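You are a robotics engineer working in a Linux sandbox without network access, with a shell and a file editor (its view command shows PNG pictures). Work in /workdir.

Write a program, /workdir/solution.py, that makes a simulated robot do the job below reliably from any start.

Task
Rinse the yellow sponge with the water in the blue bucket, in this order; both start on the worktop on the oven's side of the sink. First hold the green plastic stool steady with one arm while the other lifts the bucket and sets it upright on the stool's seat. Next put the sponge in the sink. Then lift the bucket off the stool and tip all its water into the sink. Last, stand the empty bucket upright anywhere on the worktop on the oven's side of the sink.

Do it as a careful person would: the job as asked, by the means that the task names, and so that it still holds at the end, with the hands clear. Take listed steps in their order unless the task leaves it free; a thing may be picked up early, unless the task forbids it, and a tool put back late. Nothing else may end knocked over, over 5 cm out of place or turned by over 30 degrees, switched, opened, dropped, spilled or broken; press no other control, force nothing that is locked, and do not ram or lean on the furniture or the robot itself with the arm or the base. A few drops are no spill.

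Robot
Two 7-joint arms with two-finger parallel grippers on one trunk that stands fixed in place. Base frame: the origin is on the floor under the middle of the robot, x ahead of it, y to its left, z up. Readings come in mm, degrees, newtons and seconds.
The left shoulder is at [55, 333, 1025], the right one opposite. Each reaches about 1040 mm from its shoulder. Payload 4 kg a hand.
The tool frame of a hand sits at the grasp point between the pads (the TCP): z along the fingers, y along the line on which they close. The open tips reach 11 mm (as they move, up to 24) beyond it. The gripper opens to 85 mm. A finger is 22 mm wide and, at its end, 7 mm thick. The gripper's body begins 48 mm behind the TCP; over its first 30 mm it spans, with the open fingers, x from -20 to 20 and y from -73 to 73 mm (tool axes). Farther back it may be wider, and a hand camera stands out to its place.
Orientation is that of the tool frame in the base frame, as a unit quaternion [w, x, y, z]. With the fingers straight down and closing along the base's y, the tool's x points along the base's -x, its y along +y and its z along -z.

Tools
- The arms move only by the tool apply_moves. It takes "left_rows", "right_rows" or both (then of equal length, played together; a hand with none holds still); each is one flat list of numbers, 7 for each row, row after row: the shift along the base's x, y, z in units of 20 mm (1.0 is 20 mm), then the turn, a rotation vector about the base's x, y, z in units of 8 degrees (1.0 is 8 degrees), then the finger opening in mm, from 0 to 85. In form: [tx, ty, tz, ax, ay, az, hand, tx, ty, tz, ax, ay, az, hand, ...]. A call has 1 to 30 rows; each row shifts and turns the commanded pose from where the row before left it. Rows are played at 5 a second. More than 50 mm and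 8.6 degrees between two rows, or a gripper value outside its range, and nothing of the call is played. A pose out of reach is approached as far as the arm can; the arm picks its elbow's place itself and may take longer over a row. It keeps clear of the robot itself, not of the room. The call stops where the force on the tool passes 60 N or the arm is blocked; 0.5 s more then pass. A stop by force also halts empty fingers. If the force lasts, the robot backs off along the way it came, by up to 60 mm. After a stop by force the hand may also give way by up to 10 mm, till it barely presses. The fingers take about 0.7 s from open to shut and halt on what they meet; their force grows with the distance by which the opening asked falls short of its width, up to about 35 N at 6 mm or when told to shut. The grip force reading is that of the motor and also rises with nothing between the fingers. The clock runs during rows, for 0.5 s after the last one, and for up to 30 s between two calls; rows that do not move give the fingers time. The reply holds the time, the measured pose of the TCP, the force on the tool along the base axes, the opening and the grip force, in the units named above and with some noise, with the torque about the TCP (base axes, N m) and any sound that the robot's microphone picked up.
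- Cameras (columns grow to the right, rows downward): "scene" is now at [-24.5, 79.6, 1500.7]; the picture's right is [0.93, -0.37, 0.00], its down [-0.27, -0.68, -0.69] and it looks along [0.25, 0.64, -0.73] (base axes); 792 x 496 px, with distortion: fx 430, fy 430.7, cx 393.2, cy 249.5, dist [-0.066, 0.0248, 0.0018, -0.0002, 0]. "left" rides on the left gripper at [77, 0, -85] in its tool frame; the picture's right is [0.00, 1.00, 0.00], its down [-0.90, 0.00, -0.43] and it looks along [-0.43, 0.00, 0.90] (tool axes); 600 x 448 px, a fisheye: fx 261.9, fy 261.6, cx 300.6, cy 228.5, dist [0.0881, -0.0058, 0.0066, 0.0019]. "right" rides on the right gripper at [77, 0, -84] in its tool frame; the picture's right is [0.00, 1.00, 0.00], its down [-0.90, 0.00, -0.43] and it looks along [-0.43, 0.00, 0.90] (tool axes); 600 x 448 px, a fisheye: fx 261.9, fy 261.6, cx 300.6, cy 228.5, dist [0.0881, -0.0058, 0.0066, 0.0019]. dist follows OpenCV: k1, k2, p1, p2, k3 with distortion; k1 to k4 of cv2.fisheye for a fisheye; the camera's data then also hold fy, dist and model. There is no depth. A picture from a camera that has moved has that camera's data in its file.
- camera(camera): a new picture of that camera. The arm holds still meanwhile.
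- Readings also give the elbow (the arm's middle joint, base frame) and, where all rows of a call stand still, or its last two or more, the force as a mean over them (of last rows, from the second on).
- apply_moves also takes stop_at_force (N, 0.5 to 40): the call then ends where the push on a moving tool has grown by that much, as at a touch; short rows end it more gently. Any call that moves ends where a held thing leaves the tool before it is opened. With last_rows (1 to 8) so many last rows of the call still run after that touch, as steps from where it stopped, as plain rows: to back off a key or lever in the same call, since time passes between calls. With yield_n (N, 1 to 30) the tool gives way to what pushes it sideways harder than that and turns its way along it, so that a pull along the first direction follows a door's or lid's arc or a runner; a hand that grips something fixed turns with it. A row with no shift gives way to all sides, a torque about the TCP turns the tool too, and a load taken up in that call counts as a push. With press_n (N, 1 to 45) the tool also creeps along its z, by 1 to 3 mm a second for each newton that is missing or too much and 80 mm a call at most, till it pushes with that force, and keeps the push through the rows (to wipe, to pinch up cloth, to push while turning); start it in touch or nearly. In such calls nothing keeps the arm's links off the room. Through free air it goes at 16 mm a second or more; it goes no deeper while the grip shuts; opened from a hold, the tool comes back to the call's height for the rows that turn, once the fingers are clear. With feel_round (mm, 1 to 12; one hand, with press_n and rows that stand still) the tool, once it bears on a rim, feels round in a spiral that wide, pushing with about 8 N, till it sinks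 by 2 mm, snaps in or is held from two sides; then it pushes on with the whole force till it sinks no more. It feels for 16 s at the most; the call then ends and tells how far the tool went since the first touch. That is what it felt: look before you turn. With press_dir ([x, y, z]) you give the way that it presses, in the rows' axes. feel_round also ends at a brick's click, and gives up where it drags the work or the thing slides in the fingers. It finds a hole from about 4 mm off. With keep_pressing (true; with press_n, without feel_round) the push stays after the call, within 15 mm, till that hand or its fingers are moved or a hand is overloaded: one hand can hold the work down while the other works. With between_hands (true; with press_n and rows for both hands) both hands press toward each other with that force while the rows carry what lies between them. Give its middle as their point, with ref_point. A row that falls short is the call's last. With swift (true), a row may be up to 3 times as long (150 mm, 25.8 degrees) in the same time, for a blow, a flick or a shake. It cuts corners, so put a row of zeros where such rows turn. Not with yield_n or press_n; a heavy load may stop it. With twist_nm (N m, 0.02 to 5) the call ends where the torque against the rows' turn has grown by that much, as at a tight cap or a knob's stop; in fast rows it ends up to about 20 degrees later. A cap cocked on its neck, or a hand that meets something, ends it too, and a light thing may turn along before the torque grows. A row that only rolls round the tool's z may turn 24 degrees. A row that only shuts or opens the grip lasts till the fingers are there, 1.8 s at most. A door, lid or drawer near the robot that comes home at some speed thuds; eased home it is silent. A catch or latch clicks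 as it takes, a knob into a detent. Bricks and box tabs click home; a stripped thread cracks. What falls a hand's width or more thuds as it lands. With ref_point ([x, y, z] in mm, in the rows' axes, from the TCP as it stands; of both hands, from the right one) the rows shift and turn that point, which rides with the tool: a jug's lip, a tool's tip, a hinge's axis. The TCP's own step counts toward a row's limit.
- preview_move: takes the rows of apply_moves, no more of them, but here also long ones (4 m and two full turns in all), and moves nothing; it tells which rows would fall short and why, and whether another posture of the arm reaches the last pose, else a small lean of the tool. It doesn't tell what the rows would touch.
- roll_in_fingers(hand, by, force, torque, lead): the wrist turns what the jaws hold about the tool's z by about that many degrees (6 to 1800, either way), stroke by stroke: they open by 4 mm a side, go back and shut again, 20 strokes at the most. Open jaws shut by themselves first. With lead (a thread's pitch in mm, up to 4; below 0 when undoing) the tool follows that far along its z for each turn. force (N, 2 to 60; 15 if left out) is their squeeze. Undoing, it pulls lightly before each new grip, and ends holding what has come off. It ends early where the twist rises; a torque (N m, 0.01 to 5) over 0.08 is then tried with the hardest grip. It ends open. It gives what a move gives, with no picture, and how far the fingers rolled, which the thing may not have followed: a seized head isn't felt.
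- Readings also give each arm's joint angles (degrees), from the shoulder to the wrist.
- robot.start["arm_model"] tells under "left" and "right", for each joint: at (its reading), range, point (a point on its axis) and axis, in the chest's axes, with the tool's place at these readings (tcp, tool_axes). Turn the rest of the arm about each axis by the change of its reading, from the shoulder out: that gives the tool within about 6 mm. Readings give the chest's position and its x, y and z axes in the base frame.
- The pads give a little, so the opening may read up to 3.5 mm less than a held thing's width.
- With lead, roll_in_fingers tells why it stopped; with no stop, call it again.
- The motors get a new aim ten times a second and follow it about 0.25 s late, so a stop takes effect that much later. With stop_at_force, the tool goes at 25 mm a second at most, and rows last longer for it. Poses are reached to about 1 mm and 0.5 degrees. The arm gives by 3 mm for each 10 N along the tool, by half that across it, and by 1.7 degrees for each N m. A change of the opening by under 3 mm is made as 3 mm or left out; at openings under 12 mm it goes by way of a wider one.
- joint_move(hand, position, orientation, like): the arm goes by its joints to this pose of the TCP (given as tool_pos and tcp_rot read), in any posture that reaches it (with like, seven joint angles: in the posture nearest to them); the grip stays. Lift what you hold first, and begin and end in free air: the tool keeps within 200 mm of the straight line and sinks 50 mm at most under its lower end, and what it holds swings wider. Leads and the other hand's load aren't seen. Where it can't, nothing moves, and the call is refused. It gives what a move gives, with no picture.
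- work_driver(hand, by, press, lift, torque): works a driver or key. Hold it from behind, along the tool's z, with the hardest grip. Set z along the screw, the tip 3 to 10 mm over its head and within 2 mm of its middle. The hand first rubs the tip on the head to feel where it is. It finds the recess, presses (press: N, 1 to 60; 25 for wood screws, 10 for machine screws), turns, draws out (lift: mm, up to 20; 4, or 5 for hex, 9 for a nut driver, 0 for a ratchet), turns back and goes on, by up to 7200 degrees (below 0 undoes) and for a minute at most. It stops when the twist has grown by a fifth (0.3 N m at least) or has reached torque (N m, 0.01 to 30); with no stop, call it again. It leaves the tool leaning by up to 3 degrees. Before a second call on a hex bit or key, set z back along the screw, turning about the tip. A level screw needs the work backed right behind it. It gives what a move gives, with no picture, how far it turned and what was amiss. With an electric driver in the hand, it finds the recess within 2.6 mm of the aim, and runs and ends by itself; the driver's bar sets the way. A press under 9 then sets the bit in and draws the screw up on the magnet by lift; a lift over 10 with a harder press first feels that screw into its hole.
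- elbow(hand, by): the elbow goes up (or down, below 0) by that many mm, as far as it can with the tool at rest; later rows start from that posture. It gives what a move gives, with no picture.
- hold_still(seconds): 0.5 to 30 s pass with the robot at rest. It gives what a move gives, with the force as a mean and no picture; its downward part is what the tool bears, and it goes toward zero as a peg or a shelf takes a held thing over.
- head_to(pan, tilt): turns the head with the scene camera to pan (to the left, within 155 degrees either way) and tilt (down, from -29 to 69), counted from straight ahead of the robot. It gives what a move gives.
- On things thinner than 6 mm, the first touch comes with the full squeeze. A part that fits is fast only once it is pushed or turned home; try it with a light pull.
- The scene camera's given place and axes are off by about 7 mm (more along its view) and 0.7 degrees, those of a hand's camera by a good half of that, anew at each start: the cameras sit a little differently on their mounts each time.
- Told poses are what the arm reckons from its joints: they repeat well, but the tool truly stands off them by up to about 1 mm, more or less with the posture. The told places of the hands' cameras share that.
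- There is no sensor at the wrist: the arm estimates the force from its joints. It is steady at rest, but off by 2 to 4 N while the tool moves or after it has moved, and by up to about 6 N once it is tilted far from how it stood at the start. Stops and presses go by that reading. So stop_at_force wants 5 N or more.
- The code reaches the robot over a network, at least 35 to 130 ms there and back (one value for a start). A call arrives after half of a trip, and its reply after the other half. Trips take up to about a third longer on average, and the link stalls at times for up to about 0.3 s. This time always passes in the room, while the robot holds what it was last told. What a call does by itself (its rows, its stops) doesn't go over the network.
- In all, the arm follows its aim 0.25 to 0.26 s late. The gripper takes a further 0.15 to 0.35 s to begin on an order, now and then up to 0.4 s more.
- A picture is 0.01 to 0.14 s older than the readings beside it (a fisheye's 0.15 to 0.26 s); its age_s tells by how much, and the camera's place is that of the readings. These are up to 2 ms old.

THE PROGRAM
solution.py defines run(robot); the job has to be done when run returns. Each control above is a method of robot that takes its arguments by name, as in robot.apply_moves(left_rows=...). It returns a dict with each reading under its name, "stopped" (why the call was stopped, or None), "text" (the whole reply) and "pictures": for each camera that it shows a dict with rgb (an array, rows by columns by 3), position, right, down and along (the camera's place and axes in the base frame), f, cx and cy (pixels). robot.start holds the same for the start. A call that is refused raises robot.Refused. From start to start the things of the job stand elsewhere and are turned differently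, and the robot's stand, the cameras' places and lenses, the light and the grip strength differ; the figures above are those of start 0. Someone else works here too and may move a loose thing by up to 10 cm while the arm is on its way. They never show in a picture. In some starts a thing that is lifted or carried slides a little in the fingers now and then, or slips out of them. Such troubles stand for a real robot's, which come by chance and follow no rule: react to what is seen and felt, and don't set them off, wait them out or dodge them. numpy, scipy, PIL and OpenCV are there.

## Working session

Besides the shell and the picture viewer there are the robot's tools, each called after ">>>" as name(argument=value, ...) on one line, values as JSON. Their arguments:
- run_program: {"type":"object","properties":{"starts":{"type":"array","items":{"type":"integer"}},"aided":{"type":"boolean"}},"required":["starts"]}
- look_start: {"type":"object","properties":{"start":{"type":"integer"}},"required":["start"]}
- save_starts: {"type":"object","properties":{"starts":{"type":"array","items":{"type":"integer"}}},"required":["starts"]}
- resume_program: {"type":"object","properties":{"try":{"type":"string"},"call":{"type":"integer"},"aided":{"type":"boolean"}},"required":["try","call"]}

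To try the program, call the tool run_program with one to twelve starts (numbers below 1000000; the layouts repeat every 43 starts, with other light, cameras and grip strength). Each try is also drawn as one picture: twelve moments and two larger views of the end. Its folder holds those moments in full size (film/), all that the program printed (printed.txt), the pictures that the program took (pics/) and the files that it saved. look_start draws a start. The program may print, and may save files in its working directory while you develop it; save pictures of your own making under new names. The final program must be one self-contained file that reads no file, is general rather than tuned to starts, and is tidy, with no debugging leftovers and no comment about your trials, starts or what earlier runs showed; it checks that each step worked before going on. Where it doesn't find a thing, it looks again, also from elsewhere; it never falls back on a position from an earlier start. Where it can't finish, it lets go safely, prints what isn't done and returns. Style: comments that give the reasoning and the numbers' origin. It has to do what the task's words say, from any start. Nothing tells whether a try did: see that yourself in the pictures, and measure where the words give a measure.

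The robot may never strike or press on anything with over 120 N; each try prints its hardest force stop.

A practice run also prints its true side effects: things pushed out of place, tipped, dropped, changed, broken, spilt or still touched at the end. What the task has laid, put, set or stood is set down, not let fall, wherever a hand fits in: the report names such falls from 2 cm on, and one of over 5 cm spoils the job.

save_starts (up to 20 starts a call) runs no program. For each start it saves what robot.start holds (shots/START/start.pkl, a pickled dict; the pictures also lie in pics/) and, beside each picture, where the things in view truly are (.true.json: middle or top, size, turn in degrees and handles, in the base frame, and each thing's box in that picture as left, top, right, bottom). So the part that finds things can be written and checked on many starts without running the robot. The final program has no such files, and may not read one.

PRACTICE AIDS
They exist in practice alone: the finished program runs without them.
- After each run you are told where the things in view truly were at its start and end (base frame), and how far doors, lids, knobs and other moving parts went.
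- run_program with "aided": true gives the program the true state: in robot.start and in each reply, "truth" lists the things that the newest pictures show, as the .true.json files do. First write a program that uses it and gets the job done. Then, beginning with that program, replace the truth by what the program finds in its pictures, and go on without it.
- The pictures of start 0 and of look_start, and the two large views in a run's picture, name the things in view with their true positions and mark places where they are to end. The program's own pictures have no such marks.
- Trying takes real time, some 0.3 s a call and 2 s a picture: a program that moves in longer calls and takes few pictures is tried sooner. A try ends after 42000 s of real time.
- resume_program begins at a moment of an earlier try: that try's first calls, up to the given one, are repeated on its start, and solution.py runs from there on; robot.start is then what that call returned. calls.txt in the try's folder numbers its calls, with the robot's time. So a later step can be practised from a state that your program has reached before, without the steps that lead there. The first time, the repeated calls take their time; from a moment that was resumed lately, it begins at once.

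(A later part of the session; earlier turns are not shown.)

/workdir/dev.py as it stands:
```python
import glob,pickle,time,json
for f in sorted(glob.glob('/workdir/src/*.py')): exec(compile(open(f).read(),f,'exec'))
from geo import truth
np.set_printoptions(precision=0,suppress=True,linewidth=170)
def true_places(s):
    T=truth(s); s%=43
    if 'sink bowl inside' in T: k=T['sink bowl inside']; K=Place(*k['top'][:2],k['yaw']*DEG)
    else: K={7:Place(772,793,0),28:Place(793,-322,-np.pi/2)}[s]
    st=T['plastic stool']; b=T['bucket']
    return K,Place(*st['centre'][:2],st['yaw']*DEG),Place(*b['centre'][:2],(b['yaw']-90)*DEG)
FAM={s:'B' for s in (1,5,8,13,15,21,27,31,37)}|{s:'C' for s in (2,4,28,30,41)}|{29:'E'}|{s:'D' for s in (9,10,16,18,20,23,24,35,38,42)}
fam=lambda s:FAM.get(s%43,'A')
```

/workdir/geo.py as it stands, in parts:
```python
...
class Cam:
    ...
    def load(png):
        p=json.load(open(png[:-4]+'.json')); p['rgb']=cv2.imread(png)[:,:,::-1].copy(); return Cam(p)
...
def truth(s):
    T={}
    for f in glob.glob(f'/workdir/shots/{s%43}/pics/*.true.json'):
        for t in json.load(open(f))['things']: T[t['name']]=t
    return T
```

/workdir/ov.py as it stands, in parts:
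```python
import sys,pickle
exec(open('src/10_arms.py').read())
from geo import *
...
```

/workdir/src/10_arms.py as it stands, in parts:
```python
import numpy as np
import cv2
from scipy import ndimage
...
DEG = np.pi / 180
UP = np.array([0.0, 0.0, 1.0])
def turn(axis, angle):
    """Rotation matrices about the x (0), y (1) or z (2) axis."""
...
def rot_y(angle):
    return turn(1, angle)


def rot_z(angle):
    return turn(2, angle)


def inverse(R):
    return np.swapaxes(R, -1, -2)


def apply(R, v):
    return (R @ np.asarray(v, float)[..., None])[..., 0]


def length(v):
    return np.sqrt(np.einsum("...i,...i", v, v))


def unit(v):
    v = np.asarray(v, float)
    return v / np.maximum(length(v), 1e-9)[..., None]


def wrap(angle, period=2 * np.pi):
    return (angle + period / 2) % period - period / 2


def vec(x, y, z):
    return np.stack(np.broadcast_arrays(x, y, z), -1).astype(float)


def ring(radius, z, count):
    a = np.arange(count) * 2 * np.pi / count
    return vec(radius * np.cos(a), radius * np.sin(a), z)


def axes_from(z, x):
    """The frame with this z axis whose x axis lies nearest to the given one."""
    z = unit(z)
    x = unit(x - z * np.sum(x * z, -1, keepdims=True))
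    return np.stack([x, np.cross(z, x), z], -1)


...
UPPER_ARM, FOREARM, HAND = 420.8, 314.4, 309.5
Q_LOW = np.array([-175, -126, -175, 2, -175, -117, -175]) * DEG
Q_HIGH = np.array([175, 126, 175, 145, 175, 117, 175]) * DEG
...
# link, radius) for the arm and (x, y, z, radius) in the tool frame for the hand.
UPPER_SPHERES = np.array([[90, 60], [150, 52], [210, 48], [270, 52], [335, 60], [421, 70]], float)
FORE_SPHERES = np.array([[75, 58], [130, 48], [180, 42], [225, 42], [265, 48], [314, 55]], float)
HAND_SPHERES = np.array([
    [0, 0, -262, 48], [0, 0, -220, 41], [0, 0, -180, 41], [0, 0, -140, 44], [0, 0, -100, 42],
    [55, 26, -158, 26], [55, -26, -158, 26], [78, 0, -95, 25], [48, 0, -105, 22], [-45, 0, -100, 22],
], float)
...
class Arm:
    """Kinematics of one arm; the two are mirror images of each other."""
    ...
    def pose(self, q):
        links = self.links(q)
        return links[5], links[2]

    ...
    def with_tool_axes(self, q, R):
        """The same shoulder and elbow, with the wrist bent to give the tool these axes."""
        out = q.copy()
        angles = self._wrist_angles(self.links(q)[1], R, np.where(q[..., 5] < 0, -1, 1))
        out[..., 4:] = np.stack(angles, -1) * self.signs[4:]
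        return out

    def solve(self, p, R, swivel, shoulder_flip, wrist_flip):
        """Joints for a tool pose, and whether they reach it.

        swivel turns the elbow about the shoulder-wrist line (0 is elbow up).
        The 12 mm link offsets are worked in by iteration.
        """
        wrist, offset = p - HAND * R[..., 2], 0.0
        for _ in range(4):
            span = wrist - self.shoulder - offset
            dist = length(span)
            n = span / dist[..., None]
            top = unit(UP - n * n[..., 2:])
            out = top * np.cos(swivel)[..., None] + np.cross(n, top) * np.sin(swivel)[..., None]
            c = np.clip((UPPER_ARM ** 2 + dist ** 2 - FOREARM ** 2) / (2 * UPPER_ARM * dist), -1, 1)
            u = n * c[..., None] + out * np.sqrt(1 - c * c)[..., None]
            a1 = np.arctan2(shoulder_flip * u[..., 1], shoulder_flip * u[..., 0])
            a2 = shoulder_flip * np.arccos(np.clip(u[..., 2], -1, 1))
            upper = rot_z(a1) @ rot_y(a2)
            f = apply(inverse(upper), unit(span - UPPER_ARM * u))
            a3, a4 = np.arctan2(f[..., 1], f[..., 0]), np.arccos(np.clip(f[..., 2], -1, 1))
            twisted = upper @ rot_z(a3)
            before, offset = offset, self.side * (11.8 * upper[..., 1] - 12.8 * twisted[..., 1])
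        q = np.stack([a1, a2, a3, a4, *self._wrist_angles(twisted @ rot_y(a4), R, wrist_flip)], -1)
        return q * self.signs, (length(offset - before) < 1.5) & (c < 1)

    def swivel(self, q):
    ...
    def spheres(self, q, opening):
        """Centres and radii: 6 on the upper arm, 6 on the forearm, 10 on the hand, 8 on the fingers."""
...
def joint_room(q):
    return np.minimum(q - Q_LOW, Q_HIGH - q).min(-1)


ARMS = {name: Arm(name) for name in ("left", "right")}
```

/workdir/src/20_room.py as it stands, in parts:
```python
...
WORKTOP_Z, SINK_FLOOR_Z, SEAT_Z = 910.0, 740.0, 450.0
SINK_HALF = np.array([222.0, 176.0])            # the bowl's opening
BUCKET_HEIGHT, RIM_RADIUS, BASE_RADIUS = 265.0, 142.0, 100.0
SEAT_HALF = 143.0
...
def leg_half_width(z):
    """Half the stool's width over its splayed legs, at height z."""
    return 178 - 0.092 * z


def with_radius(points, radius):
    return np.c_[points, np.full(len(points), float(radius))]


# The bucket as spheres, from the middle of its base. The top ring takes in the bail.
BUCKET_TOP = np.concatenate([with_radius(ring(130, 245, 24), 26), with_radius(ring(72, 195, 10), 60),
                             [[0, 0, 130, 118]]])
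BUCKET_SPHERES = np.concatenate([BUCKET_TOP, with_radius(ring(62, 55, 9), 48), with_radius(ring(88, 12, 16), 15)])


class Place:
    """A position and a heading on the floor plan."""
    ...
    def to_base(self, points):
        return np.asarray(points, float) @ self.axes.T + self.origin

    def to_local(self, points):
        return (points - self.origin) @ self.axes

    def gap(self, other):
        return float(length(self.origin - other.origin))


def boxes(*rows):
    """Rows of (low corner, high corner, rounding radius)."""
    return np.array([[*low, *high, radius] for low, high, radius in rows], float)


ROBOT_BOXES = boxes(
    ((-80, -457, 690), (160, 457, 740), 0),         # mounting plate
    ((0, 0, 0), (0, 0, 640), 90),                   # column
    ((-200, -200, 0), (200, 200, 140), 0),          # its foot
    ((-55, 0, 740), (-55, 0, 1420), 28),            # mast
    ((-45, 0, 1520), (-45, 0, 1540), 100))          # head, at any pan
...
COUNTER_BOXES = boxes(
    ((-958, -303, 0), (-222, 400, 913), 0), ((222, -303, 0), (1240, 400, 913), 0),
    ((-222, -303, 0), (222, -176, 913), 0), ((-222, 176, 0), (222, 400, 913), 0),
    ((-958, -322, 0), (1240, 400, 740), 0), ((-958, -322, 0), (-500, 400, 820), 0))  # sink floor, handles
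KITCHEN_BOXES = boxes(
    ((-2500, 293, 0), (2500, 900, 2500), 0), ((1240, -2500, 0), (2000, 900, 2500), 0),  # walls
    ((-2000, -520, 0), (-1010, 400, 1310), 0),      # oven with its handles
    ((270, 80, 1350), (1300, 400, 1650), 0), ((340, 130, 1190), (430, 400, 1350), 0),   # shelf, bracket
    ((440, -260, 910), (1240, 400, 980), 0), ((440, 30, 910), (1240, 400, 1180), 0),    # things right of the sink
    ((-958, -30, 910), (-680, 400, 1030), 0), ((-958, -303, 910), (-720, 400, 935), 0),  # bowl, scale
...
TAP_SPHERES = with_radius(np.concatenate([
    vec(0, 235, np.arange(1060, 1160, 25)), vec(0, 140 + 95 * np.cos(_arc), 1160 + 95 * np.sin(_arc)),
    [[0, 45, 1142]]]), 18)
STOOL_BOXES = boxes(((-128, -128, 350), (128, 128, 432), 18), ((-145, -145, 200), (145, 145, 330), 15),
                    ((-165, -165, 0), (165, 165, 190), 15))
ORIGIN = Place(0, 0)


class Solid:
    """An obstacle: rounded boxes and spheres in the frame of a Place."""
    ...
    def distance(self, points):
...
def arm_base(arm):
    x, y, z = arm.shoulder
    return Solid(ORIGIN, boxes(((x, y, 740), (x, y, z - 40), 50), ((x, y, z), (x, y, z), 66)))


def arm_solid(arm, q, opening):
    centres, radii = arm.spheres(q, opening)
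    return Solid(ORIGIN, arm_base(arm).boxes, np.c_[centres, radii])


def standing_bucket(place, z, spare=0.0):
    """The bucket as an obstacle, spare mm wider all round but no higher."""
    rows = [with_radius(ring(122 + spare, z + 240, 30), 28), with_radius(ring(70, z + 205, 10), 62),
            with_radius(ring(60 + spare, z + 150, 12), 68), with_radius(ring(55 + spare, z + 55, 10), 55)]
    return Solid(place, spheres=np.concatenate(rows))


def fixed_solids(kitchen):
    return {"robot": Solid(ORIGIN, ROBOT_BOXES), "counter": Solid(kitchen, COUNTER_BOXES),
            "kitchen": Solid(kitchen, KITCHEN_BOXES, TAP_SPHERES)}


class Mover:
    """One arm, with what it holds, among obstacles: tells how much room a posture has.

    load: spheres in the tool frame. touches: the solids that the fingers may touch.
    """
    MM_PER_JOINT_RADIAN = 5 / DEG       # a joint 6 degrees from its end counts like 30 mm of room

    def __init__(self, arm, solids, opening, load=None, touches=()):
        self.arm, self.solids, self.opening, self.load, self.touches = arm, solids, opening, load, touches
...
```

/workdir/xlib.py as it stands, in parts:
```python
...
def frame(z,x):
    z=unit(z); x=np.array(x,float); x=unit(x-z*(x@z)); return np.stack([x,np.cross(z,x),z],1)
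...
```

```bash
cd /workdir; cat >> dev.py <<'E'
def true_sponge(s):
    t=truth(s).get('sponge')
    if not t: return None
    c=np.array(t['corners'])[:,:2]; e=[c[1]-c[0],c[2]-c[1]]; e=max(e,key=lambda v:v@v)
    return Place(*t['centre'][:2],np.arctan2(e[1],e[0]))
def start_of(s): return pickle.load(open(f'/workdir/shots/{s}/start.pkl','rb'))
E
cat > tab2.py <<'E'
from dev import *
f=lambda v:'('+','.join('%d'%x for x in v)+')'
for s in sorted(range(43),key=fam):
    K,st,b=true_places(s); d=start_of(s); sp=true_sponge(s)
    print(s,fam(s),'K',f([*K.origin[:2],K.yaw/DEG]),'st',f([*st.origin[:2],wrap(st.yaw,np.pi/2)/DEG]),'b',f([*b.origin[:2],wrap(b.yaw)/DEG]),'bK',f(K.to_local(b.origin)[:2]),'spK',sp and f([*K.to_local(sp.origin)[:2],wrap(sp.yaw-K.yaw,np.pi)/DEG]),'L',f(d['left_tool_pos']),'R',f(d['right_tool_pos']),f(d['head pan, tilt']))
E
python3 tab2.py
```

```text
0 A K (622,793,0) st (555,163,-11) b (147,628,130) bK (-475,-165) spK None L (300,451,1195) R (459,15,1160) (68,46)
3 A K (672,793,0) st (579,255,-9) b (208,747,-174) bK (-464,-46) spK (-562,170,23) L (398,471,1160) R (369,72,1187) (67,49)
6 A K (672,843,0) st (434,242,-26) b (226,676,54) bK (-446,-167) spK (-603,166,40) L (339,424,1192) R (372,51,1192) (76,48)
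7 A K (772,793,0) st (494,69,-16) b (374,592,89) bK (-398,-201) spK (-575,241,22) L (312,337,1216) R (372,55,1190) (50,49)
11 A K (822,843,0) st (492,181,-5) b (403,660,9) bK (-419,-183) spK (-516,113,71) L (316,334,1233) R (457,48,1160) (65,47)
12 A K (672,793,0) st (392,209,25) b (166,711,-68) bK (-506,-82) spK (-376,174,62) L (397,444,1160) R (369,70,1160) (73,48)
14 A K (772,793,0) st (482,108,38) b (342,600,4) bK (-430,-193) spK None L (366,490,1160) R (459,9,1160) (57,47)
17 A K (672,793,0) st (434,167,31) b (194,695,-71) bK (-478,-98) spK None L (296,455,1186) R (372,54,1160) (65,49)
19 A K (672,793,0) st (490,162,12) b (256,660,-171) bK (-416,-133) spK (-489,232,-9) L (390,517,1160) R (458,32,1160) (76,51)
22 A K (622,843,0) st (427,292,9) b (235,680,171) bK (-387,-163) spK None L (390,490,1160) R (459,5,1160) (84,46)
25 A K (672,793,0) st (513,29,13) b (213,609,-9) bK (-459,-184) spK None L (304,449,1198) R (459,18,1160) (60,49)
26 A K (622,793,0) st (484,124,-29) b (193,615,-29) bK (-429,-178) spK (-496,209,10) L (322,437,1220) R (369,72,1160) (78,50)
32 A K (622,793,0) st (558,320,-1) b (238,737,6) bK (-384,-56) spK None L (403,496,1160) R (372,57,1160) (73,43)
33 A K (722,843,0) st (526,131,-31) b (237,774,-13) bK (-485,-69) spK None L (310,446,1160) R (459,28,1180) (75,47)
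34 A K (672,793,0) st (565,38,4) b (272,642,102) bK (-400,-151) spK None L (308,446,1219) R (376,9,1228) (64,45)
36 A K (622,793,0) st (605,257,29) b (171,706,166) bK (-451,-87) spK None L (332,430,1197) R (456,54,1160) (67,44)
39 A K (672,843,0) st (397,177,31) b (208,758,88) bK (-464,-85) spK None L (359,407,1206) R (457,50,1160) (65,49)
40 A K (672,793,0) st (509,295,-20) b (284,670,-180) bK (-388,-123) spK None L (310,446,1201) R (458,36,1160) (67,47)
1 B K (543,178,-90) st (14,598,11) b (458,624,9) bK (-446,-84) spK (-456,253,-32) L (351,414,1187) R (459,11,1159) (36,49)
5 B K (593,228,-90) st (125,613,4) b (518,696,-145) bK (-468,-74) spK (-376,244,-57) L (378,499,1160) R (458,34,1160) (31,47)
8 B K (543,278,-90) st (34,665,-12) b (528,772,-9) bK (-494,-14) spK (-579,222,5) L (64,679,1202) R (456,51,1160) (37,46)
13 B K (593,328,-90) st (5,676,-29) b (429,812,131) bK (-484,-163) spK (-566,180,89) L (405,421,1160) R (459,10,1159) (44,46)
15 B K (693,328,-90) st (-10,630,-36) b (543,721,88) bK (-393,-149) spK (-395,98,53) L (345,418,1191) R (459,6,1160) (40,50)
21 B K (593,128,-90) st (6,578,-14) b (580,631,178) bK (-503,-12) spK (-621,213,20) L (374,443,1160) R (371,60,1159) (31,47)
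27 B K (593,228,-90) st (70,570,-42) b (515,715,80) bK (-487,-77) spK (-436,172,-70) L (363,460,1160) R (459,2,1159) (26,51)
31 B K (643,178,-90) st (-4,621,-37) b (449,616,86) bK (-438,-193) spK (-456,236,-68) L (346,418,1194) R (371,62,1190) (34,47)
37 B K (543,178,-90) st (35,604,18) b (449,583,-58) bK (-405,-93) spK (-573,182,20) L (338,425,1215) R (369,69,1160) (44,55)
2 C K (743,-622,-90) st (140,-613,-5) b (579,-174,0) bK (-448,-163) spK (-348,134,-82) L (458,-31,1159) R (390,-491,1159) (-4,52)
4 C K (843,-622,-90) st (263,-449,-24) b (713,-150,-24) bK (-472,-129) spK (-452,120,21) L (457,-44,1159) R (348,-416,1212) (-15,48)
28 C K (793,-322,-90) st (316,-356,-40) b (739,205,85) bK (-527,-53) spK (-279,214,-83) L (361,105,1160) R (314,-206,1209) (0,46)
30 C K (743,-622,-90) st (228,-527,-22) b (658,-133,129) bK (-489,-84) spK (-649,232,-33) L (376,0,1227) R (326,-323,1208) (-8,47)
41 C K (793,-672,-90) st (277,-419,-3) b (624,-254,-31) bK (-418,-168) spK (-411,127,-40) L (370,-66,1160) R (352,-472,1160) (-16,48)
9 D K (895,227,-45) st (414,-240,-12) b (403,472,135) bK (-521,-174) spK (-465,123,-46) L (450,436,1160) R (375,-4,1159) (40,50)
10 D K (895,227,-45) st (479,-85,-31) b (494,385,134) bK (-395,-171) spK None L (300,347,1278) R (374,31,1160) (38,50)
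16 D K (895,227,-45) st (418,-204,-22) b (413,404,134) bK (-465,-215) spK (-333,70,63) L (322,328,1211) R (458,-36,1159) (35,48)
18 D K (895,227,-45) st (397,-169,-21) b (476,517,18) bK (-501,-91) spK (-599,217,-29) L (294,456,1191) R (457,48,1160) (37,48)
20 D K (965,156,-45) st (467,-308,24) b (583,385,11) bK (-432,-108) spK (-576,166,55) L (276,254,1264) R (371,-54,1159) (24,47)
23 D K (895,227,-45) st (392,-181,-29) b (494,420,-42) bK (-420,-147) spK (-616,158,-17) L (323,436,1160) R (457,39,1159) (35,49)
24 D K (965,156,-45) st (441,-120,-4) b (581,513,-140) bK (-523,-19) spK (-498,211,74) L (271,261,1255) R (459,-16,1160) (39,49)
35 D K (965,227,-45) st (465,-143,-6) b (619,486,38) bK (-427,-61) spK None L (376,391,1159) R (375,-26,1159) (46,49)
38 D K (895,227,-45) st (468,-195,6) b (558,483,38) bK (-419,-57) spK (-615,150,3) L (343,421,1201) R (372,54,1160) (34,48)
42 D K (965,156,-45) st (494,-62,-42) b (492,387,-75) bK (-497,-171) spK (-494,262,-5) L (361,407,1193) R (459,-16,1159) (34,47)
29 E K (128,-893,180) st (480,-177,-38) b (741,-725,176) bK (-613,-168) spK (-400,-44,52) L (375,-23,1221) R (387,-493,1159) (-69,49)
```

```bash
cd /workdir; python3 - <<'E'
import re
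s=open('src/20_room.py').read()
s=s.replace('''BUCKET_TOP = np.concatenate([with_radius(ring(130, 245, 24), 26), with_radius(ring(72, 195, 10), 60),
                             [[0, 0, 130, 118]]])
BUCKET_SPHERES = np.concatenate([BUCKET_TOP, with_radius(ring(62, 55, 9), 48), with_radius(ring(88, 12, 16), 15)])
''','''BUCKET_TOP = np.concatenate([with_radius(ring(127, 245, 24), 25), with_radius(ring(72, 195, 10), 60)])
BUCKET_SPHERES = np.concatenate([BUCKET_TOP, [[0, 0, 130, 118]], with_radius(ring(62, 55, 9), 48),
                                 with_radius(ring(88, 12, 16), 15)])
''')
i=s.index('class Mover:')
s=s[:i]+'''class Scene:
    """What is known of the room, and how the arms stand. A thing not yet found is None."""

    def __init__(self):
        self.kitchen = self.stool = self.sponge = None
        self.bucket, self.bucket_z = None, WORKTOP_Z    # its heading points at the resting bail
        self.q, self.opening = {}, {}

    def solids(self, arm):
        """Everything that this arm could hit, by name."""
        other = other_arm(arm)
        solids = {"robot": Solid(ORIGIN, ROBOT_BOXES), "counter": Solid(self.kitchen, COUNTER_BOXES),
                  "kitchen": Solid(self.kitchen, KITCHEN_BOXES, TAP_SPHERES),
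                  "arm": arm_solid(other, self.q[other.name], self.opening[other.name])}
        # Till a thing is found, all the space where it might stand counts as taken.
        solids["stool"] = Solid(self.stool, STOOL_BOXES) if self.stool else Solid(ORIGIN, ANY_STOOL)
        solids["bucket"] = (standing_bucket(self.bucket, self.bucket_z) if self.bucket
                            else Solid(self.kitchen, ANY_BUCKET))
        return solids


class Mover:
    """One arm, with what it holds, among obstacles: tells how much room a posture has.

    load: spheres in the tool frame. without: solids left out. near: solids that the fingers
    may touch, each with the mm by which the rest of the hand may come closer than to others.
    level: the direction in the tool frame that has to keep pointing up.
    """
    MM_PER_RADIAN = 5 / DEG             # a joint 6 degrees from its end counts like 30 mm of room
    LEVEL_SLACK = 15 * DEG              # which leaves the load 8 degrees of sway at 35 mm of room

    def __init__(self, scene, arm, opening, load=None, without=(), near=None, level=None):
        self.arm, self.opening, self.load, self.near, self.level = arm, opening, load, near or {}, level
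        self.solids = {name: solid for name, solid in scene.solids(arm).items() if name not in without}
        self.base = arm_base(arm)

    def room(self, q):
        flat = q.reshape(-1, 7)
        parts = [self._room(flat[i:i + 400]) for i in range(0, len(flat), 400)]
        return np.concatenate(parts or [[]]).reshape(q.shape[:-1])

    def _room(self, q):
        centres, radii = self.arm.spheres(q, self.opening)
        room = joint_room(q) * self.MM_PER_RADIAN
        p, R = self.arm.pose(q)
        if self.load is not None:
            centres = np.concatenate([centres, p[:, None] + self.load[:, :3] @ inverse(R)], 1)
            radii = np.r_[radii, self.load[:, 3]]
        if self.level is not None:
            sway = np.arccos(np.clip(R[:, 2] @ self.level, -1, 1))
            room = np.minimum(room, (self.LEVEL_SLACK - sway) * self.MM_PER_RADIAN)
        for name, solid in self.solids.items():
            gaps = solid.distance(centres) - radii
            if name in self.near:
                gaps[:, HAND_PART] += self.near[name]
                gaps[:, FINGER_PART] = np.inf
            room = np.minimum(room, gaps.min(1))
        room = np.minimum(room, (self.base.distance(centres[:, 6:]) - radii[6:]).min(1))
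        # The hand against its own upper arm, and the load against the forearm too.
        for own, first in ((slice(0, 5), HAND_PART.start + 1), (slice(5, 11), FINGER_PART.stop)):
            if first < len(radii):
                gaps = length(centres[:, own, None] - centres[:, None, first:]) - radii[own, None] - radii[first:]
                room = np.minimum(room, gaps.min((1, 2)))
        return room

    def levelled(self, q):
        """The postures with the wrist bent so that the load hangs as it should."""
        if self.level is None:
            return q
        R = self.arm.pose(q)[1]
        up = apply(R, self.level)
        back = unit(np.cross(up, UP)) * np.arccos(np.clip(up[..., 2:], -1, 1))
        return self.arm.with_tool_axes(q, Rotation.from_rotvec(back).as_matrix() @ R)
'''
s=s.replace('''def fixed_solids(kitchen):
    return {"robot": Solid(ORIGIN, ROBOT_BOXES), "counter": Solid(kitchen, COUNTER_BOXES),
            "kitchen": Solid(kitchen, KITCHEN_BOXES, TAP_SPHERES)}


''','')
s=s.replace('''ORIGIN = Place(0, 0)
''','''ANY_STOOL = boxes(((-2000, -2000, 0), (2000, 2000, SEAT_Z), 0))
ANY_BUCKET = boxes(((-800, -370, WORKTOP_Z), (-230, 290, WORKTOP_Z + BUCKET_HEIGHT), 0))
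ORIGIN = Place(0, 0)
''')
s=s.replace('''def standing_bucket(place, z, spare=0.0):
    """The bucket as an obstacle, spare mm wider all round but no higher."""
    rows = [with_radius(ring(122 + spare, z + 240, 30), 28), with_radius(ring(70, z + 205, 10), 62),
            with_radius(ring(60 + spare, z + 150, 12), 68), with_radius(ring(55 + spare, z + 55, 10), 55)]
''','''def standing_bucket(place, z):
    rows = [with_radius(ring(126, z + 240, 30), 28), with_radius(ring(70, z + 205, 10), 62),
            with_radius(ring(60, z + 150, 12), 68), with_radius(ring(55, z + 55, 10), 55)]
''')
open('src/20_room.py','w').write(s)
s=open('src/10_arms.py').read()
s=s.replace('''], float)


def finger_spheres''','''], float)
HAND_PART, FINGER_PART = slice(12, 22), slice(22, 30)       # in the list of Arm.spheres


def finger_spheres''')
s=s.rstrip('\n')+'''


def other_arm(arm):
    return ARMS["left" if arm.name == "right" else "right"]
'''
open('src/10_arms.py','w').write(s)
E
cat > src/30_search.py <<'E'


# ----------------------------------------------------------------------------
# Searching: strokes (short runs of tool poses) and routes (ways between them).
# ----------------------------------------------------------------------------
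PLENTY = 40.0       # mm of room that covers the errors of sight (15) and of the spheres (10) well
RANDOM = np.random.default_rng(0)
LEVERS = np.array([800, 800, 500, 550, 300, 350, 200.0])    # mm that the hand sweeps for a radian of each joint

Stroke = namedtuple("Stroke", "score room q p R")


def between(x, low, high):
    return low + (high - low) * x


def either(x):
    return np.where(x < 0.5, -1.0, 1.0)


def sweep(a, b):
    """About how far the arm moves between two postures, in mm."""
    return length((a - b) * LEVERS)


def find_strokes(shape, dims, movers, wrist_flip=None, samples=1500, rounds=3, plenty=PLENTY):
    """The best unlike strokes of a family, best first, by a shrinking random search.

    shape maps rows of dims numbers in 0..1 to (positions, axes, cost), with a pose for each
    mover. Four more numbers choose the posture. The score is the room, up to plenty, less the cost.
    """
    arm = movers[0].arm

    def evaluate(x, floor):
        p, R, cost = shape(x[:, :dims])
        swivel = between(x[:, -4:-3], -2.2, 2.2) + between(x[:, -3:-2], -0.3, 0.3) * np.linspace(0, 1, len(movers))
        flip = either(x[:, -1:]) if wrist_flip is None else wrist_flip
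        q = arm.solve(p, R, swivel, either(x[:, -2:-1]), flip)
        # Reach to spare leaves room for corrections; a jump between poses betrays a singularity.
        spare = UPPER_ARM + FOREARM - length(p - HAND * R[..., 2] - arm.shoulder).max(1)
        jump = np.abs(np.diff(q, axis=1)).max((1, 2), initial=0)
        room = np.minimum(joint_room(q).min(1), 50 * DEG - jump) * Mover.MM_PER_RADIAN
        room = np.minimum(np.minimum(room, 3 * spare), plenty)
        cost = cost + 2 * np.abs(swivel[:, 0]) + 3 * np.abs(swivel[:, -1] - swivel[:, 0])
        alive = np.argsort(cost - room)[:len(x) // 3]
        for k, mover in enumerate(movers):
            alive = alive[(room - cost)[alive] > floor]
            room[alive] = np.minimum(room[alive], mover.room(q[alive, k]))
        return [a[alive] for a in (x, room - cost, room, q, p, R)]

    pool = evaluate(RANDOM.random((samples, dims + 4)), -150)
    for k in range(rounds + 1):
        best = unlike(pool[3][:, 0], pool[1], 12)
        pool = [a[best] for a in pool]
        if k == rounds or not best or pool[1][0] < -120 * 0.6 ** k:
            break
        parents = pool[0][RANDOM.integers(len(best), size=samples // 4)]
        x = np.clip(parents + RANDOM.normal(size=parents.shape) * max(0.05 * 0.6 ** k, 0.004), 0, 1)
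        pool = [np.concatenate(pair) for pair in zip(pool, evaluate(x, pool[1][-1] - 1))]
    return [Stroke(*row) for row in zip(*pool[1:]) if row[1] > 0]


def unlike(postures, scores, count):
    """Indices of the best postures that lie well apart."""
    left, chosen = np.argsort(-scores), []
    while len(left) and len(chosen) < count:
        chosen.append(left[0])
        left = left[sweep(postures[left], postures[left[0]]) > 300]
    return chosen


class Router:
    """Ways in joint space between two postures: two random trees, then short cuts."""
    STEP, GRAIN = 260.0, 22.0       # mm of sweep: a tree's edge, and the spacing of the checks

    def __init__(self, mover, start, goal, need):
        self.mover, self.ends, self.need = mover, np.array([start, goal]), need
        self.end_room = mover.room(self.ends)

    def passes(self, q):
        """Close to a cramped end, less room will do."""
        eased = self.end_room - 3 + 0.04 * np.maximum(sweep(q[..., None, :], self.ends) - 60, 0)
        return self.mover.room(q) >= np.minimum(self.need, eased.min(-1))

    def clear(self, a, b):
        steps = int(np.max(sweep(a, b)) / self.GRAIN) + 2
        return self.passes(np.linspace(a, b, steps)[1:]).all(0)

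    def find(self, rounds):
        if self.clear(*self.ends):
            return list(self.ends)
        trees = [(end[None], np.array([-1])) for end in self.ends]
        for k in range(2 * rounds):
            (nodes, parents), others = trees[k % 2], trees[1 - k % 2][0]
            aims = np.concatenate([others[-4:], self._samples(nodes, 20)])
            nearest = sweep(aims[:, None], nodes).argmin(1)
            a = nodes[nearest]
            part = np.minimum(1, self.STEP * RANDOM.uniform(0.3, 1, len(a)) / np.maximum(sweep(a, aims), 1))
            b = self.mover.levelled(a + (aims - a) * part[:, None])
            good = np.flatnonzero((sweep(a, b) < 1.5 * self.STEP) & self.passes(b))
            if len(good):
                good = good[self.clear(a[good], b[good])]
            if not len(good):
                continue
            trees[k % 2] = np.concatenate([nodes, b[good]]), np.r_[parents, nearest[good]]
            gaps = sweep(b[good, None], others)
            mine, theirs = np.unravel_index(gaps.argmin(), gaps.shape)
            bridge = self._bridge(b[good[mine]], others[theirs])
            if bridge is not None:
                path = self._branch(trees[k % 2], len(nodes) + mine)[::-1] + bridge
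                path += self._branch(trees[1 - k % 2], theirs)
                return self._shortened(path[::-1] if k % 2 else path)
        return None

    def _samples(self, nodes, count):
        """A third each: anywhere, about the straight way, and about the tree."""
        n = count // 3
        anywhere = RANDOM.uniform(Q_LOW, Q_HIGH, (n, 7))
        along = between(RANDOM.random((n, 1)), *self.ends) + RANDOM.normal(0, 0.6, (n, 7))
        about = nodes[RANDOM.integers(len(nodes), size=n)] + RANDOM.normal(0, 0.3, (n, 7))
        return np.concatenate([anywhere, along, about])

    def _bridge(self, a, b):
        """The postures between a and b on a straight, levelled way, or None if it is blocked."""
        way = np.linspace(a, b, int(sweep(a, b) / self.STEP) + 2)
        if len(way) > 2:
            way[1:-1] = self.mover.levelled(way[1:-1])
        if sweep(way[1:], way[:-1]).max() < 2 * self.STEP and self.passes(way).all() \
                and self.clear(way[:-1], way[1:]).all():
            return list(way[1:-1])
        return None

    @staticmethod
    def _branch(tree, index):
        path = []
        while index >= 0:
            path.append(tree[0][index])
            index = tree[1][index]
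        return path

    def _shortened(self, path):
        for _ in range(40):
            i, j = np.sort(RANDOM.choice(len(path), 2, replace=False))
            bridge = self._bridge(path[i], path[j]) if j > i + 1 else None
            if bridge is not None:
                path = path[:i + 1] + bridge + path[j:]
        kept = [0]
        while kept[-1] < len(path) - 1:
            i = kept[-1]
            kept.append(next(j for j in range(len(path) - 1, i, -1) if j == i + 1 or self.clear(path[i], path[j])))
        return [path[i] for i in kept]


def find_route(mover, start, goal, needs=(35, 20), rounds=60):
    """Postures from start to goal with as much of the needed room as can be had, or None."""
    for need in needs:
        path = Router(mover, start, goal, need).find(rounds)
        if path:
            return path
    return None
E
python3 - <<'E'
s=open('/workdir/src/10_arms.py').read()
s=s.replace('import numpy as np\n','from collections import namedtuple\n\nimport numpy as np\n',1)
s=s.replace('''"""Joints for a tool pose, and whether they reach it.
''','''"""Joints for a tool pose; out of reach, the arm stretches towards it.
''')
s=s.replace("before, offset = offset, self.side *","offset = self.side *")
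s=s.replace("        return q * self.signs, (length(offset - before) < 1.5) & (c < 1)\n","        return q * self.signs\n")
open('/workdir/src/10_arms.py','w').write(s)
E
cat > src/40_plans.py <<'E'


# ----------------------------------------------------------------------------
# Plans for the steps of the job.
# ----------------------------------------------------------------------------
def stack_poses(poses):
    """A list of (positions, axes), one for each stage, as two arrays with the stages on axis 1."""
    count = max(len(np.atleast_2d(p)) for p, _ in poses)
    return (np.stack([np.broadcast_to(p, (count, 3)) for p, _ in poses], 1),
            np.stack([np.broadcast_to(R, (count, 3, 3)) for _, R in poses], 1))


# --- Holding the stool -------------------------------------------------------
def leg_grips(scene, arm):
    """Strokes that take a leg between the jaws, one finger through the side of the stool."""
    def shape(x):
        leg = np.minimum(x[:, 0] * 8, 7.9).astype(int)
        face, side = rot_z(scene.stool.yaw + leg // 2 * np.pi / 2), leg % 2 * 2 - 1
        height, pitch = between(x[:, 1], 265, 305), between(x[:, 2], 20, 62) * DEG
        half = leg_half_width(height)
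        p = scene.stool.origin + apply(face, vec(half - 10, side * (half - 24), height))
        R = axes_from(apply(face, vec(-np.cos(pitch), 0, -np.sin(pitch))), either(x[:, 3:4]) * UP)
        return (*stack_poses([(p - 110 * R[..., 2], R), (p - 50 * R[..., 2], R), (p, R)]), 0.0)

    free, close = Mover(scene, arm, 85), Mover(scene, arm, 85, near={"stool": 20})
    return find_strokes(shape, 4, [free, close, close], samples=6000, rounds=4)


def seat_presses(scene, arm):
    """Strokes that put the shut fingertips on the seat's margin, clear of the bucket to come."""
    def shape(x):
        along = (x[:, 0] * 4 % 1 * 2 - 1) * (SEAT_HALF - 22)
        side = rot_z(scene.stool.yaw + np.floor(x[:, 0] * 4) * np.pi / 2)
        tip = scene.stool.origin + apply(side, vec(SEAT_HALF - 22, along, SEAT_Z + 5))
        heading, pitch = between(x[:, 1], -4, 4), between(x[:, 2], 20, 80) * DEG
        z = vec(np.cos(heading) * np.cos(pitch), np.sin(heading) * np.cos(pitch), -np.sin(pitch))
        R = axes_from(z, UP) @ rot_z(between(x[:, 3], -4, 4))
        p = tip - 20 * z
        return (*stack_poses([(p + 30 * UP - 15 * z, R), (p, R)]), 0.05 * (SEAT_HALF - np.abs(along)))

    mover = Mover(scene, arm, 0, near={"stool": 15})
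    return find_strokes(shape, 4, [mover, mover], samples=30000, rounds=8)


# --- The bucket --------------------------------------------------------------
CARRY_TILT = 30 * DEG
FAR_FOOT = np.array([2 - BASE_RADIUS, 0, 0])
FAR_LIP = np.array([-RIM_RADIUS, 0, BUCKET_HEIGHT])


class RimGrip:
    """A pinch on the bucket's wall, 30 mm under the rim.

    The bucket's frame has its origin in the middle of the base and x towards the pinch. Upright,
    a full bucket (13 N at 135 mm) would pry the jaws open. So it is rolled up on the far edge of
    its foot and carried tilted by CARRY_TILT, nearly as it hangs; the water runs only from 70
    degrees on. The hand may lean along the rim, and flip turns it by half a turn.
    """
    POINT = np.array([133.5, 0, 235.0])
    WALL = unit([-0.12, 0, -1])

    def __init__(self, lean, flip):
        self.lean = lean
        self.axes = axes_from(self.WALL, np.array([0.0, flip, 0])) @ rot_y(lean)
        self.level = apply(rot_y(CARRY_TILT), UP) @ self.axes

    def tool(self, point, at, heading, tilt):
        """The tool pose that brings this point of the bucket to at."""
        B = rot_z(heading) @ rot_y(-tilt)
        return at + apply(B, self.POINT - point), B @ self.axes

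    def load(self, spheres=BUCKET_SPHERES, sag=0.0):
        return np.c_[(spheres[:, :3] - self.POINT) @ rot_y(-sag) @ self.axes, spheres[:, 3]]

    def poses(self, base, heading):
        """Over the rim, pinching, half rolled, rolled, lifted."""
        foot = base + apply(rot_z(heading), FAR_FOOT)
        p, R = self.tool(FAR_FOOT, foot, heading, 0.0)
        return stack_poses([(p - 85 * apply(rot_z(heading), self.WALL), R), (p, R),
                            self.tool(FAR_FOOT, foot, heading, CARRY_TILT / 2),
                            self.tool(FAR_FOOT, foot, heading, CARRY_TILT),
                            self.tool(FAR_FOOT, foot + 45 * UP, heading, CARRY_TILT)])

    def movers(self, scene, arm):
        """Those that go with poses(); what the bucket stands on touches only its lower part."""
        bare = Mover(scene, arm, 60, without=["bucket"])
        rolling = Mover(scene, arm, 15, self.load(BUCKET_TOP), without=["bucket"])
        return [bare, Mover(scene, arm, 60, self.load(BUCKET_TOP), without=["bucket"]), rolling, rolling,
                self.carrier(scene, arm)]

    def carrier(self, scene, arm):
        return Mover(scene, arm, 15, self.load(), without=["bucket"], level=self.level)


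# Leaning towards the camera's side brings the camera down beside the rim, so less of that.
RIM_GRIPS = [RimGrip(lean * DEG, flip) for lean in (0, -18, 18, 36) for flip in (1, -1)]


def rim_cost(from_bail):
    """The bail's grip lies within 17 degrees, ribs at 60 and 120, its lugs at 90, the spout from 155."""
    return np.interp(np.abs(wrap(from_bail)) / DEG, [0, 20, 28, 48, 56, 68, 76, 104, 112, 124, 132, 150, 158, 180],
                     [60, 60, 0, 0, 8, 12, 60, 60, 12, 8, 0, 0, 15, 15])


def bucket_lifts(scene, arm, grip, wrist_flip):
    def shape(x):
        heading = x[:, 0] * 2 * np.pi
        return (*grip.poses(scene.bucket.origin + scene.bucket_z * UP, heading), rim_cost(heading - scene.bucket.yaw))

    return find_strokes(shape, 1, grip.movers(scene, arm), wrist_flip)


def seat_landings(scene, arm, grip, wrist_flip):
    """The bucket goes on the middle of the seat, or up to 45 mm off it where the robot is in the way."""
    def shape(x):
        heading, shift = x[:, 0] * 2 * np.pi, 45 * vec(*(2 * x[:, 1:3].T - 1) ** 3, 0)
        foot = shift + apply(rot_z(heading - scene.stool.yaw), FAR_FOOT)
        over_edge = np.maximum(np.abs(foot).max(1) - (SEAT_HALF - 30), 0)
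        return (*grip.poses(scene.stool.to_base(shift) + SEAT_Z * UP, heading), 0.4 * length(shift) + 2 * over_edge)

    return find_strokes(shape, 3, grip.movers(scene, arm), wrist_flip, rounds=4)


def worktop_landings(scene, arm, grip, wrist_flip):
    """On the bare stretch between the sink's flange and the things at the oven's end."""
    def shape(x):
        spot = vec(between(x[:, 1], -490, -400), between(x[:, 2], -150, 40), WORKTOP_Z)
        return (*grip.poses(scene.kitchen.to_base(spot), x[:, 0] * 2 * np.pi), 0.0)

    return find_strokes(shape, 3, grip.movers(scene, arm), wrist_flip)


# The pour, stage by stage: the tool's tilt, the part of it that the weight of the water takes
# back by prying the jaws, and the TCP's height that keeps the bucket off the worktop.
POUR_TILTS = np.array([30, 50, 68, 84, 100, 115]) * DEG
POUR_SAGS = np.array([0, 0, 10, 14, 8, 0]) * DEG
POUR_HEIGHTS = WORKTOP_Z + np.array([372, 375, 372, 360, 335, 322.0])
THROW = 35.0        # mm that the stream flies forward on its way down


def pour_poses(grip, lip, heading):
    """The lip stays over this point while the water runs."""
    poses = []
    for tilt, sag, height in zip(POUR_TILTS, POUR_SAGS, POUR_HEIGHTS):
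        p = grip.tool(FAR_LIP, lip, heading, max(tilt - sag, 55 * DEG))[0]
        p[..., 2] = height
        poses.append((p, grip.tool(FAR_LIP, lip, heading, tilt)[1]))
    return stack_poses(poses)


def pours(scene, arm, grip, wrist_flip, onto=None):
    """Pours whose stream falls well inside the sink, and on the point onto if there is one."""
    def shape(x):
        heading = x[:, 0] * 2 * np.pi
        forward = -rot_z(heading)[..., 0]
        lip = scene.kitchen.to_base(vec(*((2 * x[:, 1:3] - 1) * (SINK_HALF - 50)).T, 0))
        ends = scene.kitchen.to_local(np.stack([lip - 30 * forward, lip + (THROW + 70) * forward]))
        inside = (SINK_HALF - np.abs(ends[..., :2])).min((0, 2))
        cost = 0.1 * np.maximum(100 - inside, 0) + 2 * np.maximum(55 - inside, 0)
        if onto is not None:
            cost = cost + 0.2 * np.maximum(length((lip + THROW * forward - onto)[:, :2]) - 10, 0)
        return (*pour_poses(grip, lip, heading), cost)

    movers = [Mover(scene, arm, 15, np.concatenate([grip.load(), grip.load(sag=1.6 * sag)]) if sag else grip.load(),
                    without=["bucket"]) for sag in POUR_SAGS]
    return find_strokes(shape, 3, movers, wrist_flip, samples=3000, rounds=4)


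def stream_point(grip, pour):
    """Where the water of this pour meets the sink's floor."""
    B = pour.R[-1] @ inverse(grip.axes)
    point = pour.p[-1] + B @ (FAR_LIP - grip.POINT) + THROW * unit(B[:, 2] * [1, 1, 0])
    return vec(point[0], point[1], SINK_FLOOR_Z)


def bucket_chains(scene, arm, families, joints):
    """Ways to do a stroke of each family with one grip, best first, as (score, grip, strokes).

    joints: the stage of each stroke at which it joins the carrying.
    """
    chains = []
    for grip in RIM_GRIPS:
        for wrist_flip in (1, -1):
            found = [((), 0.0)]
            for k, family in enumerate(families):
                strokes = family(scene, arm, grip, wrist_flip)
                found = [(chain + (s,), way + (sweep(chain[-1].q[joints[k - 1]], s.q[joints[k]]) if k else 0))
                         for chain, way in found for s in strokes[:6]]
                if not found:
                    break
            scored = [(0.7 * min(s.score for s in chain) + 0.3 * np.mean([s.score for s in chain])
                       - 0.003 * way - 8 * abs(grip.lean), grip, chain) for chain, way in found]
            chains += sorted(scored, key=lambda c: -c[0])[:2]
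    return sorted(chains, key=lambda c: -c[0])
E
cat >> dev.py <<'E'
def true_scene(s):
    sc=Scene(); sc.kitchen,sc.stool,sc.bucket=true_places(s); sc.sponge=true_sponge(s); d=start_of(s)
    for h in ARMS: sc.q[h]=np.radians(d[h+'_joint angles']); sc.opening[h]=85
    return sc
E
cat > t2.py <<'E'
from dev import *
import sys
for s in map(int,sys.argv[1:]):
    sc=true_scene(s); t=time.time()
    car=ARMS['right' if fam(s) in 'CE' else 'left']; hol=other_arm(car)
    sc.q[car.name]=np.array([0,0,0,10,0,0,0])*DEG
    H=leg_grips(sc,hol); kind='leg'
    if not H or H[0].room<12:
        b=sc.bucket; sc.bucket,sc.bucket_z=sc.stool,SEAT_Z; H=seat_presses(sc,hol); kind='press'; sc.bucket,sc.bucket_z=b,WORKTOP_Z
    print(s,fam(s),kind,[round(h.room) for h in H[:4]],'%.1fs'%(time.time()-t),end=' | '); t=time.time()
    sc.q[hol.name]=H[0].q[-1] if H else np.array([0,0,0,10,0,0,0])*DEG
    C=bucket_chains(sc,car,[bucket_lifts,seat_landings],[-1,-1])
    print(len(C),'%.1fs'%(time.time()-t),end=' '); t=time.time()
    for score,g,(a,b) in C[:3]:
        r=find_route(g.carrier(sc,car),a.q[-1],b.q[-1])
        print('[%d lean %d rooms %d %d sc %d %d route %s %.1fs]'%(score,g.lean/DEG,a.room,b.room,a.score,b.score,r and len(r),time.time()-t),end=' '); t=time.time()
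        if r: break
    if C and r:
        B=b.R[1]@g.axes.T; base=b.p[1]-B@g.POINT; A=a.R[1]@g.axes.T
        sc.bucket=Place(*base[:2],sc.bucket.yaw+np.arctan2(B[1,0],B[0,0])-np.arctan2(A[1,0],A[0,0])); sc.bucket_z=SEAT_Z
        print('off %d'%sc.bucket.gap(sc.stool),end=' | ')
        sc.q[hol.name]=np.array([0,0,0,10,0,0,0])*DEG
        C=bucket_chains(sc,car,[bucket_lifts,pours,worktop_landings],[-1,0,-1])
        print(len(C),'%.1fs'%(time.time()-t),end=' '); t=time.time()
        for score,g,(a,b,c) in C[:3]:
            m=g.carrier(sc,car); r=find_route(m,a.q[-1],b.q[0]); r2=r and find_route(m,b.q[0],c.q[-1])
            print('[%d lean %d rooms %d %d %d sc %d %d %d routes %s %s %.1fs]'%(score,g.lean/DEG,a.room,b.room,c.room,a.score,b.score,c.score,r and len(r),r2 and len(r2),time.time()-t),sc.kitchen.to_local(stream_point(g,b))[:2],end=' '); t=time.time()
            if r2: break
    print(flush=True)
E
export OMP_NUM_THREADS=1; python3 t2.py 0 7 1 2 9 29
```

```text
0 A leg [36, 35, 35, 33] 0.2s | 30 4.2s [33 lean 18 rooms 40 40 sc 39 39 route 4 0.1s] off 0 | 22 8.1s [12 lean 36 rooms 40 29 40 sc 38 20 39 routes 6 4 0.2s] [-156.  -56.] 
7 A leg [35, 31, 32, 28] 0.2s | 24 3.4s [33 lean 18 rooms 40 40 sc 39 39 route 3 0.1s] off 0 | 8 4.5s [7 lean 36 rooms 40 22 40 sc 38 12 39 routes 4 2 0.1s] [-151.  -59.] 
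1 B press [40, 40, 40, 40] 0.9s | 22 3.0s [-1 lean 18 rooms 40 19 sc 39 2 route None 1.2s] [-1 lean 18 rooms 40 19 sc 39 2 route None 1.2s] [-3 lean 18 rooms 40 10 sc 31 0 route 5 0.1s] off 21 | 12 7.0s [1 lean 18 rooms 6 39 40 sc 5 34 39 routes 5 2 0.1s] [-91. -95.] 
2 C press [40, 40, 40, 40] 0.9s | 24 3.1s [16 lean 36 rooms 40 39 sc 39 23 route 5 0.2s] off 34 | 22 6.9s [23 lean 36 rooms 39 39 40 sc 37 33 39 routes 5 4 0.2s] [ 71. -89.] 
9 D leg [34, 32, 31, 29] 0.2s | 30 3.4s [32 lean 18 rooms 40 40 sc 38 39 route 3 0.1s] off 0 | 8 3.9s [0 lean 36 rooms 40 18 40 sc 27 4 39 routes 4 2 0.1s] [-146.  -64.] 
29 E leg [31, 30, 30, 27] 0.2s | 0 0.2s 
```

```bash
cd /workdir; cat >> dev.py <<'E'
def why(m,q):
    c,r=m.arm.spheres(q,m.opening); p,R=m.arm.pose(q)
    if m.load is not None: c=np.concatenate([c,p+m.load[:,:3]@R.T]); r=np.r_[r,m.load[:,3]]
    out={'joint':(round(float(joint_room(q)*m.MM_PER_RADIAN)),int(np.minimum(q-Q_LOW,Q_HIGH-q).argmin())+1),'reach':(round(3*(735-float(length(p-HAND*R[:,2]-m.arm.shoulder)))),0)}
    for n,s in m.solids.items():
        g=s.distance(c)-r
        if n in m.near: g[HAND_PART]+=m.near[n]; g[FINGER_PART]=np.inf
        out[n]=(round(float(g.min())),int(g.argmin()))
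    return 'room %d '%m.room(q)+' '.join('%s:%d@%d'%(k,*v) for k,v in sorted(out.items(),key=lambda kv:kv[1][0])[:3])
E
cat > t3.py <<'E'
from dev import *
import sys
for s in map(int,sys.argv[1:]):
    sc=true_scene(s); t=time.time()
    car=ARMS['right' if fam(s) in 'CE' else 'left']; hol=other_arm(car)
    sc.q[hol.name]=np.array([0,0,0,10,0,0,0])*DEG
    res=[]
    for lean in (-36,-18,0,18,36,45):
      for flip in (1,-1):
        g=RimGrip(lean*DEG,flip)
        for wf in (1,-1):
            P=pours(sc,car,g,wf)
            if P: res.append((P[0].score,lean,flip,wf,P[0],g))
    res.sort(key=lambda r:-r[0])
    print(s,[(round(r[0]),)+r[1:4] for r in res])
    for r in res[:2]:
        P,g=r[4:]; B=P.R[0]@g.axes.T
        print('  ',r[1:4],'pour dir (K) %d'%(wrap(np.arctan2(-B[1,0],-B[0,0])-sc.kitchen.yaw)/DEG),sc.kitchen.to_local(stream_point(g,P))[:2])
        for q,sag in zip(P.q,POUR_SAGS): print('     ',q/DEG,why(Mover(sc,car,15,g.load(),without=['bucket']),q))
E
export OMP_NUM_THREADS=1; python3 t3.py 7 11 9
```

```text
7 [(27, 45, 1, 1), (12, -36, -1, -1), (11, -36, -1, 1), (11, 36, 1, 1), (8, 36, 1, -1), (3, 45, 1, -1), (2, -36, 1, -1), (2, 36, -1, 1), (1, 45, -1, 1), (-1, 36, -1, -1), (-4, 45, -1, -1)]
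   (45, 1, 1) pour dir (K) 97 [-157.  -57.]
      [-39.  17.  -7.  63. -36.  67.  21.] room 50 counter:50@82 kitchen:86@39 joint:249@6
      [-44.  21.  -3.  64. -54.  74.  21.] room 43 counter:44@82 kitchen:126@39 joint:213@6
      [-48.  26.  -1.  67. -70.  80.  21.] room 85 counter:86@69 kitchen:155@0 joint:183@6
      [-52.  34.   1.  66. -82.  89.  19.] room 73 counter:74@42 joint:141@6 kitchen:144@0
      [-59.  49.   2.  53. -92.  99.  10.] room 54 counter:54@42 joint:91@6 kitchen:109@35
      [ -64.   69.    3.   22. -106.  102.  -14.] room 32 kitchen:33@34 reach:40@0 counter:66@43
   (-36, -1, -1) pour dir (K) 104 [-146.  -57.]
      [ 158.  -28. -153.   41.  133.  -86.   13.] room 50 counter:50@82 kitchen:71@39 joint:85@1
      [ 152.  -31. -150.   46.  112.  -91.   13.] room 43 counter:44@82 kitchen:109@39 joint:115@1
      [ 148.  -35. -147.   53.   94.  -96.   13.] room 82 counter:82@69 joint:106@6 kitchen:155@38
      [ 142.  -42. -146.   55.   80. -104.   12.] room 66 joint:66@6 counter:74@42 kitchen:151@0
      [ 130.  -55. -149.   45.   64. -111.    3.] room 28 joint:29@6 counter:55@42 kitchen:90@35
      [ 118.  -74. -150.   14.   45. -106.  -19.] room 17 reach:17@0 kitchen:18@35 joint:53@6
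11 [(7, 45, 1, 1), (4, 45, 1, -1), (3, 45, -1, 1), (-12, 45, -1, -1), (-21, -36, -1, -1), (-23, 36, 1, 1), (-23, -36, -1, 1)]
   (45, 1, 1) pour dir (K) 108 [-146.  -61.]
      [-25.  32.  13.  40. -36.  68.   6.] room 50 counter:50@82 kitchen:68@39 reach:127@0
      [-32.  33.  11.  46. -55.  69.   7.] room 43 counter:44@82 kitchen:104@39 reach:165@0
      [-38.  35.   9.  53. -73.  70.  10.] room 80 counter:81@69 kitchen:148@38 reach:220@0
      [-45.  40.   7.  55. -86.  76.  12.] room 73 counter:74@42 kitchen:149@36 joint:206@6
      [-55.  52.   5.  47. -97.  85.   7.] room 54 counter:54@42 kitchen:83@35 joint:161@6
      [ -62.   70.    3.   22. -105.   89.  -11.] room 16 kitchen:17@35 reach:38@0 counter:73@44
   (45, 1, -1) pour dir (K) 108 [-142.  -58.]
      [ 128.  -53.   71.   40. -107.  -80.  153.] room 50 counter:50@82 kitchen:65@39 joint:112@7
      [ 120.  -58.   68.   45. -120.  -70.  145.] room 43 counter:44@82 kitchen:102@39 joint:149@7
      [ 113.  -65.   67.   52. -131.  -60.  140.] room 80 counter:81@69 kitchen:126@1 joint:174@7
      [ 108.  -72.   67.   54. -144.  -54.  143.] room 74 counter:74@42 kitchen:99@5 joint:157@5
      [ 105.  -80.   68.   45. -160.  -59.  153.] room 43 kitchen:43@5 counter:55@42 joint:73@5
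      [ 111.  -82.   69.   14. -172.  -78.  156.] room 12 reach:12@0 kitchen:13@35 joint:14@5
9 [(15, 45, 1, 1), (14, 45, 1, -1), (7, 36, 1, 1), (7, -36, -1, -1), (5, -36, -1, 1), (3, -36, 1, -1), (1, 36, -1, 1), (1, 45, -1, 1), (0, 36, 1, -1), (-3, -36, 1, 1), (-7, 36, -1, -1), (-8, 45, -1, -1)]
   (45, 1, 1) pour dir (K) 102 [-155.  -60.]
      [-14.  19. -29.  63. -25.  64.  16.] room 50 counter:50@82 kitchen:80@39 joint:264@6
      [-20.  23. -29.  64. -43.  69.  16.] room 43 counter:44@82 kitchen:118@39 joint:242@6
      [-24.  28. -29.  67. -56.  72.  17.] room 84 counter:84@69 kitchen:163@38 joint:226@6
      [-28.  37. -27.  66. -66.  78.  16.] room 73 counter:74@42 kitchen:165@36 joint:195@6
      [-30.  51. -24.  53. -73.  88.   9.] room 53 counter:54@42 kitchen:98@35 joint:144@6
      [-29.  70. -23.  23. -82.  97. -13.] room 27 kitchen:28@35 reach:46@0 counter:69@43
   (45, 1, -1) pour dir (K) 102 [-152.  -58.]
      [157. -61.  42.  64. -98. -93. 145.] room 50 counter:50@82 kitchen:77@39 joint:88@1
      [ 151.  -66.   45.   65. -114.  -82.  138.] room 43 counter:44@82 kitchen:115@39 joint:120@1
      [ 146.  -72.   48.   68. -126.  -71.  134.] room 83 counter:83@69 kitchen:117@5 joint:147@1
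      [ 141.  -78.   53.   67. -139.  -64.  138.] room 61 kitchen:62@5 counter:74@42 joint:170@1
      [ 139.  -84.   58.   53. -156.  -69.  148.] room 27 kitchen:27@5 counter:55@42 joint:97@5
      [ 146.  -84.   62.   21. -168.  -87.  152.] room 24 kitchen:24@35 reach:32@0 joint:34@5
```

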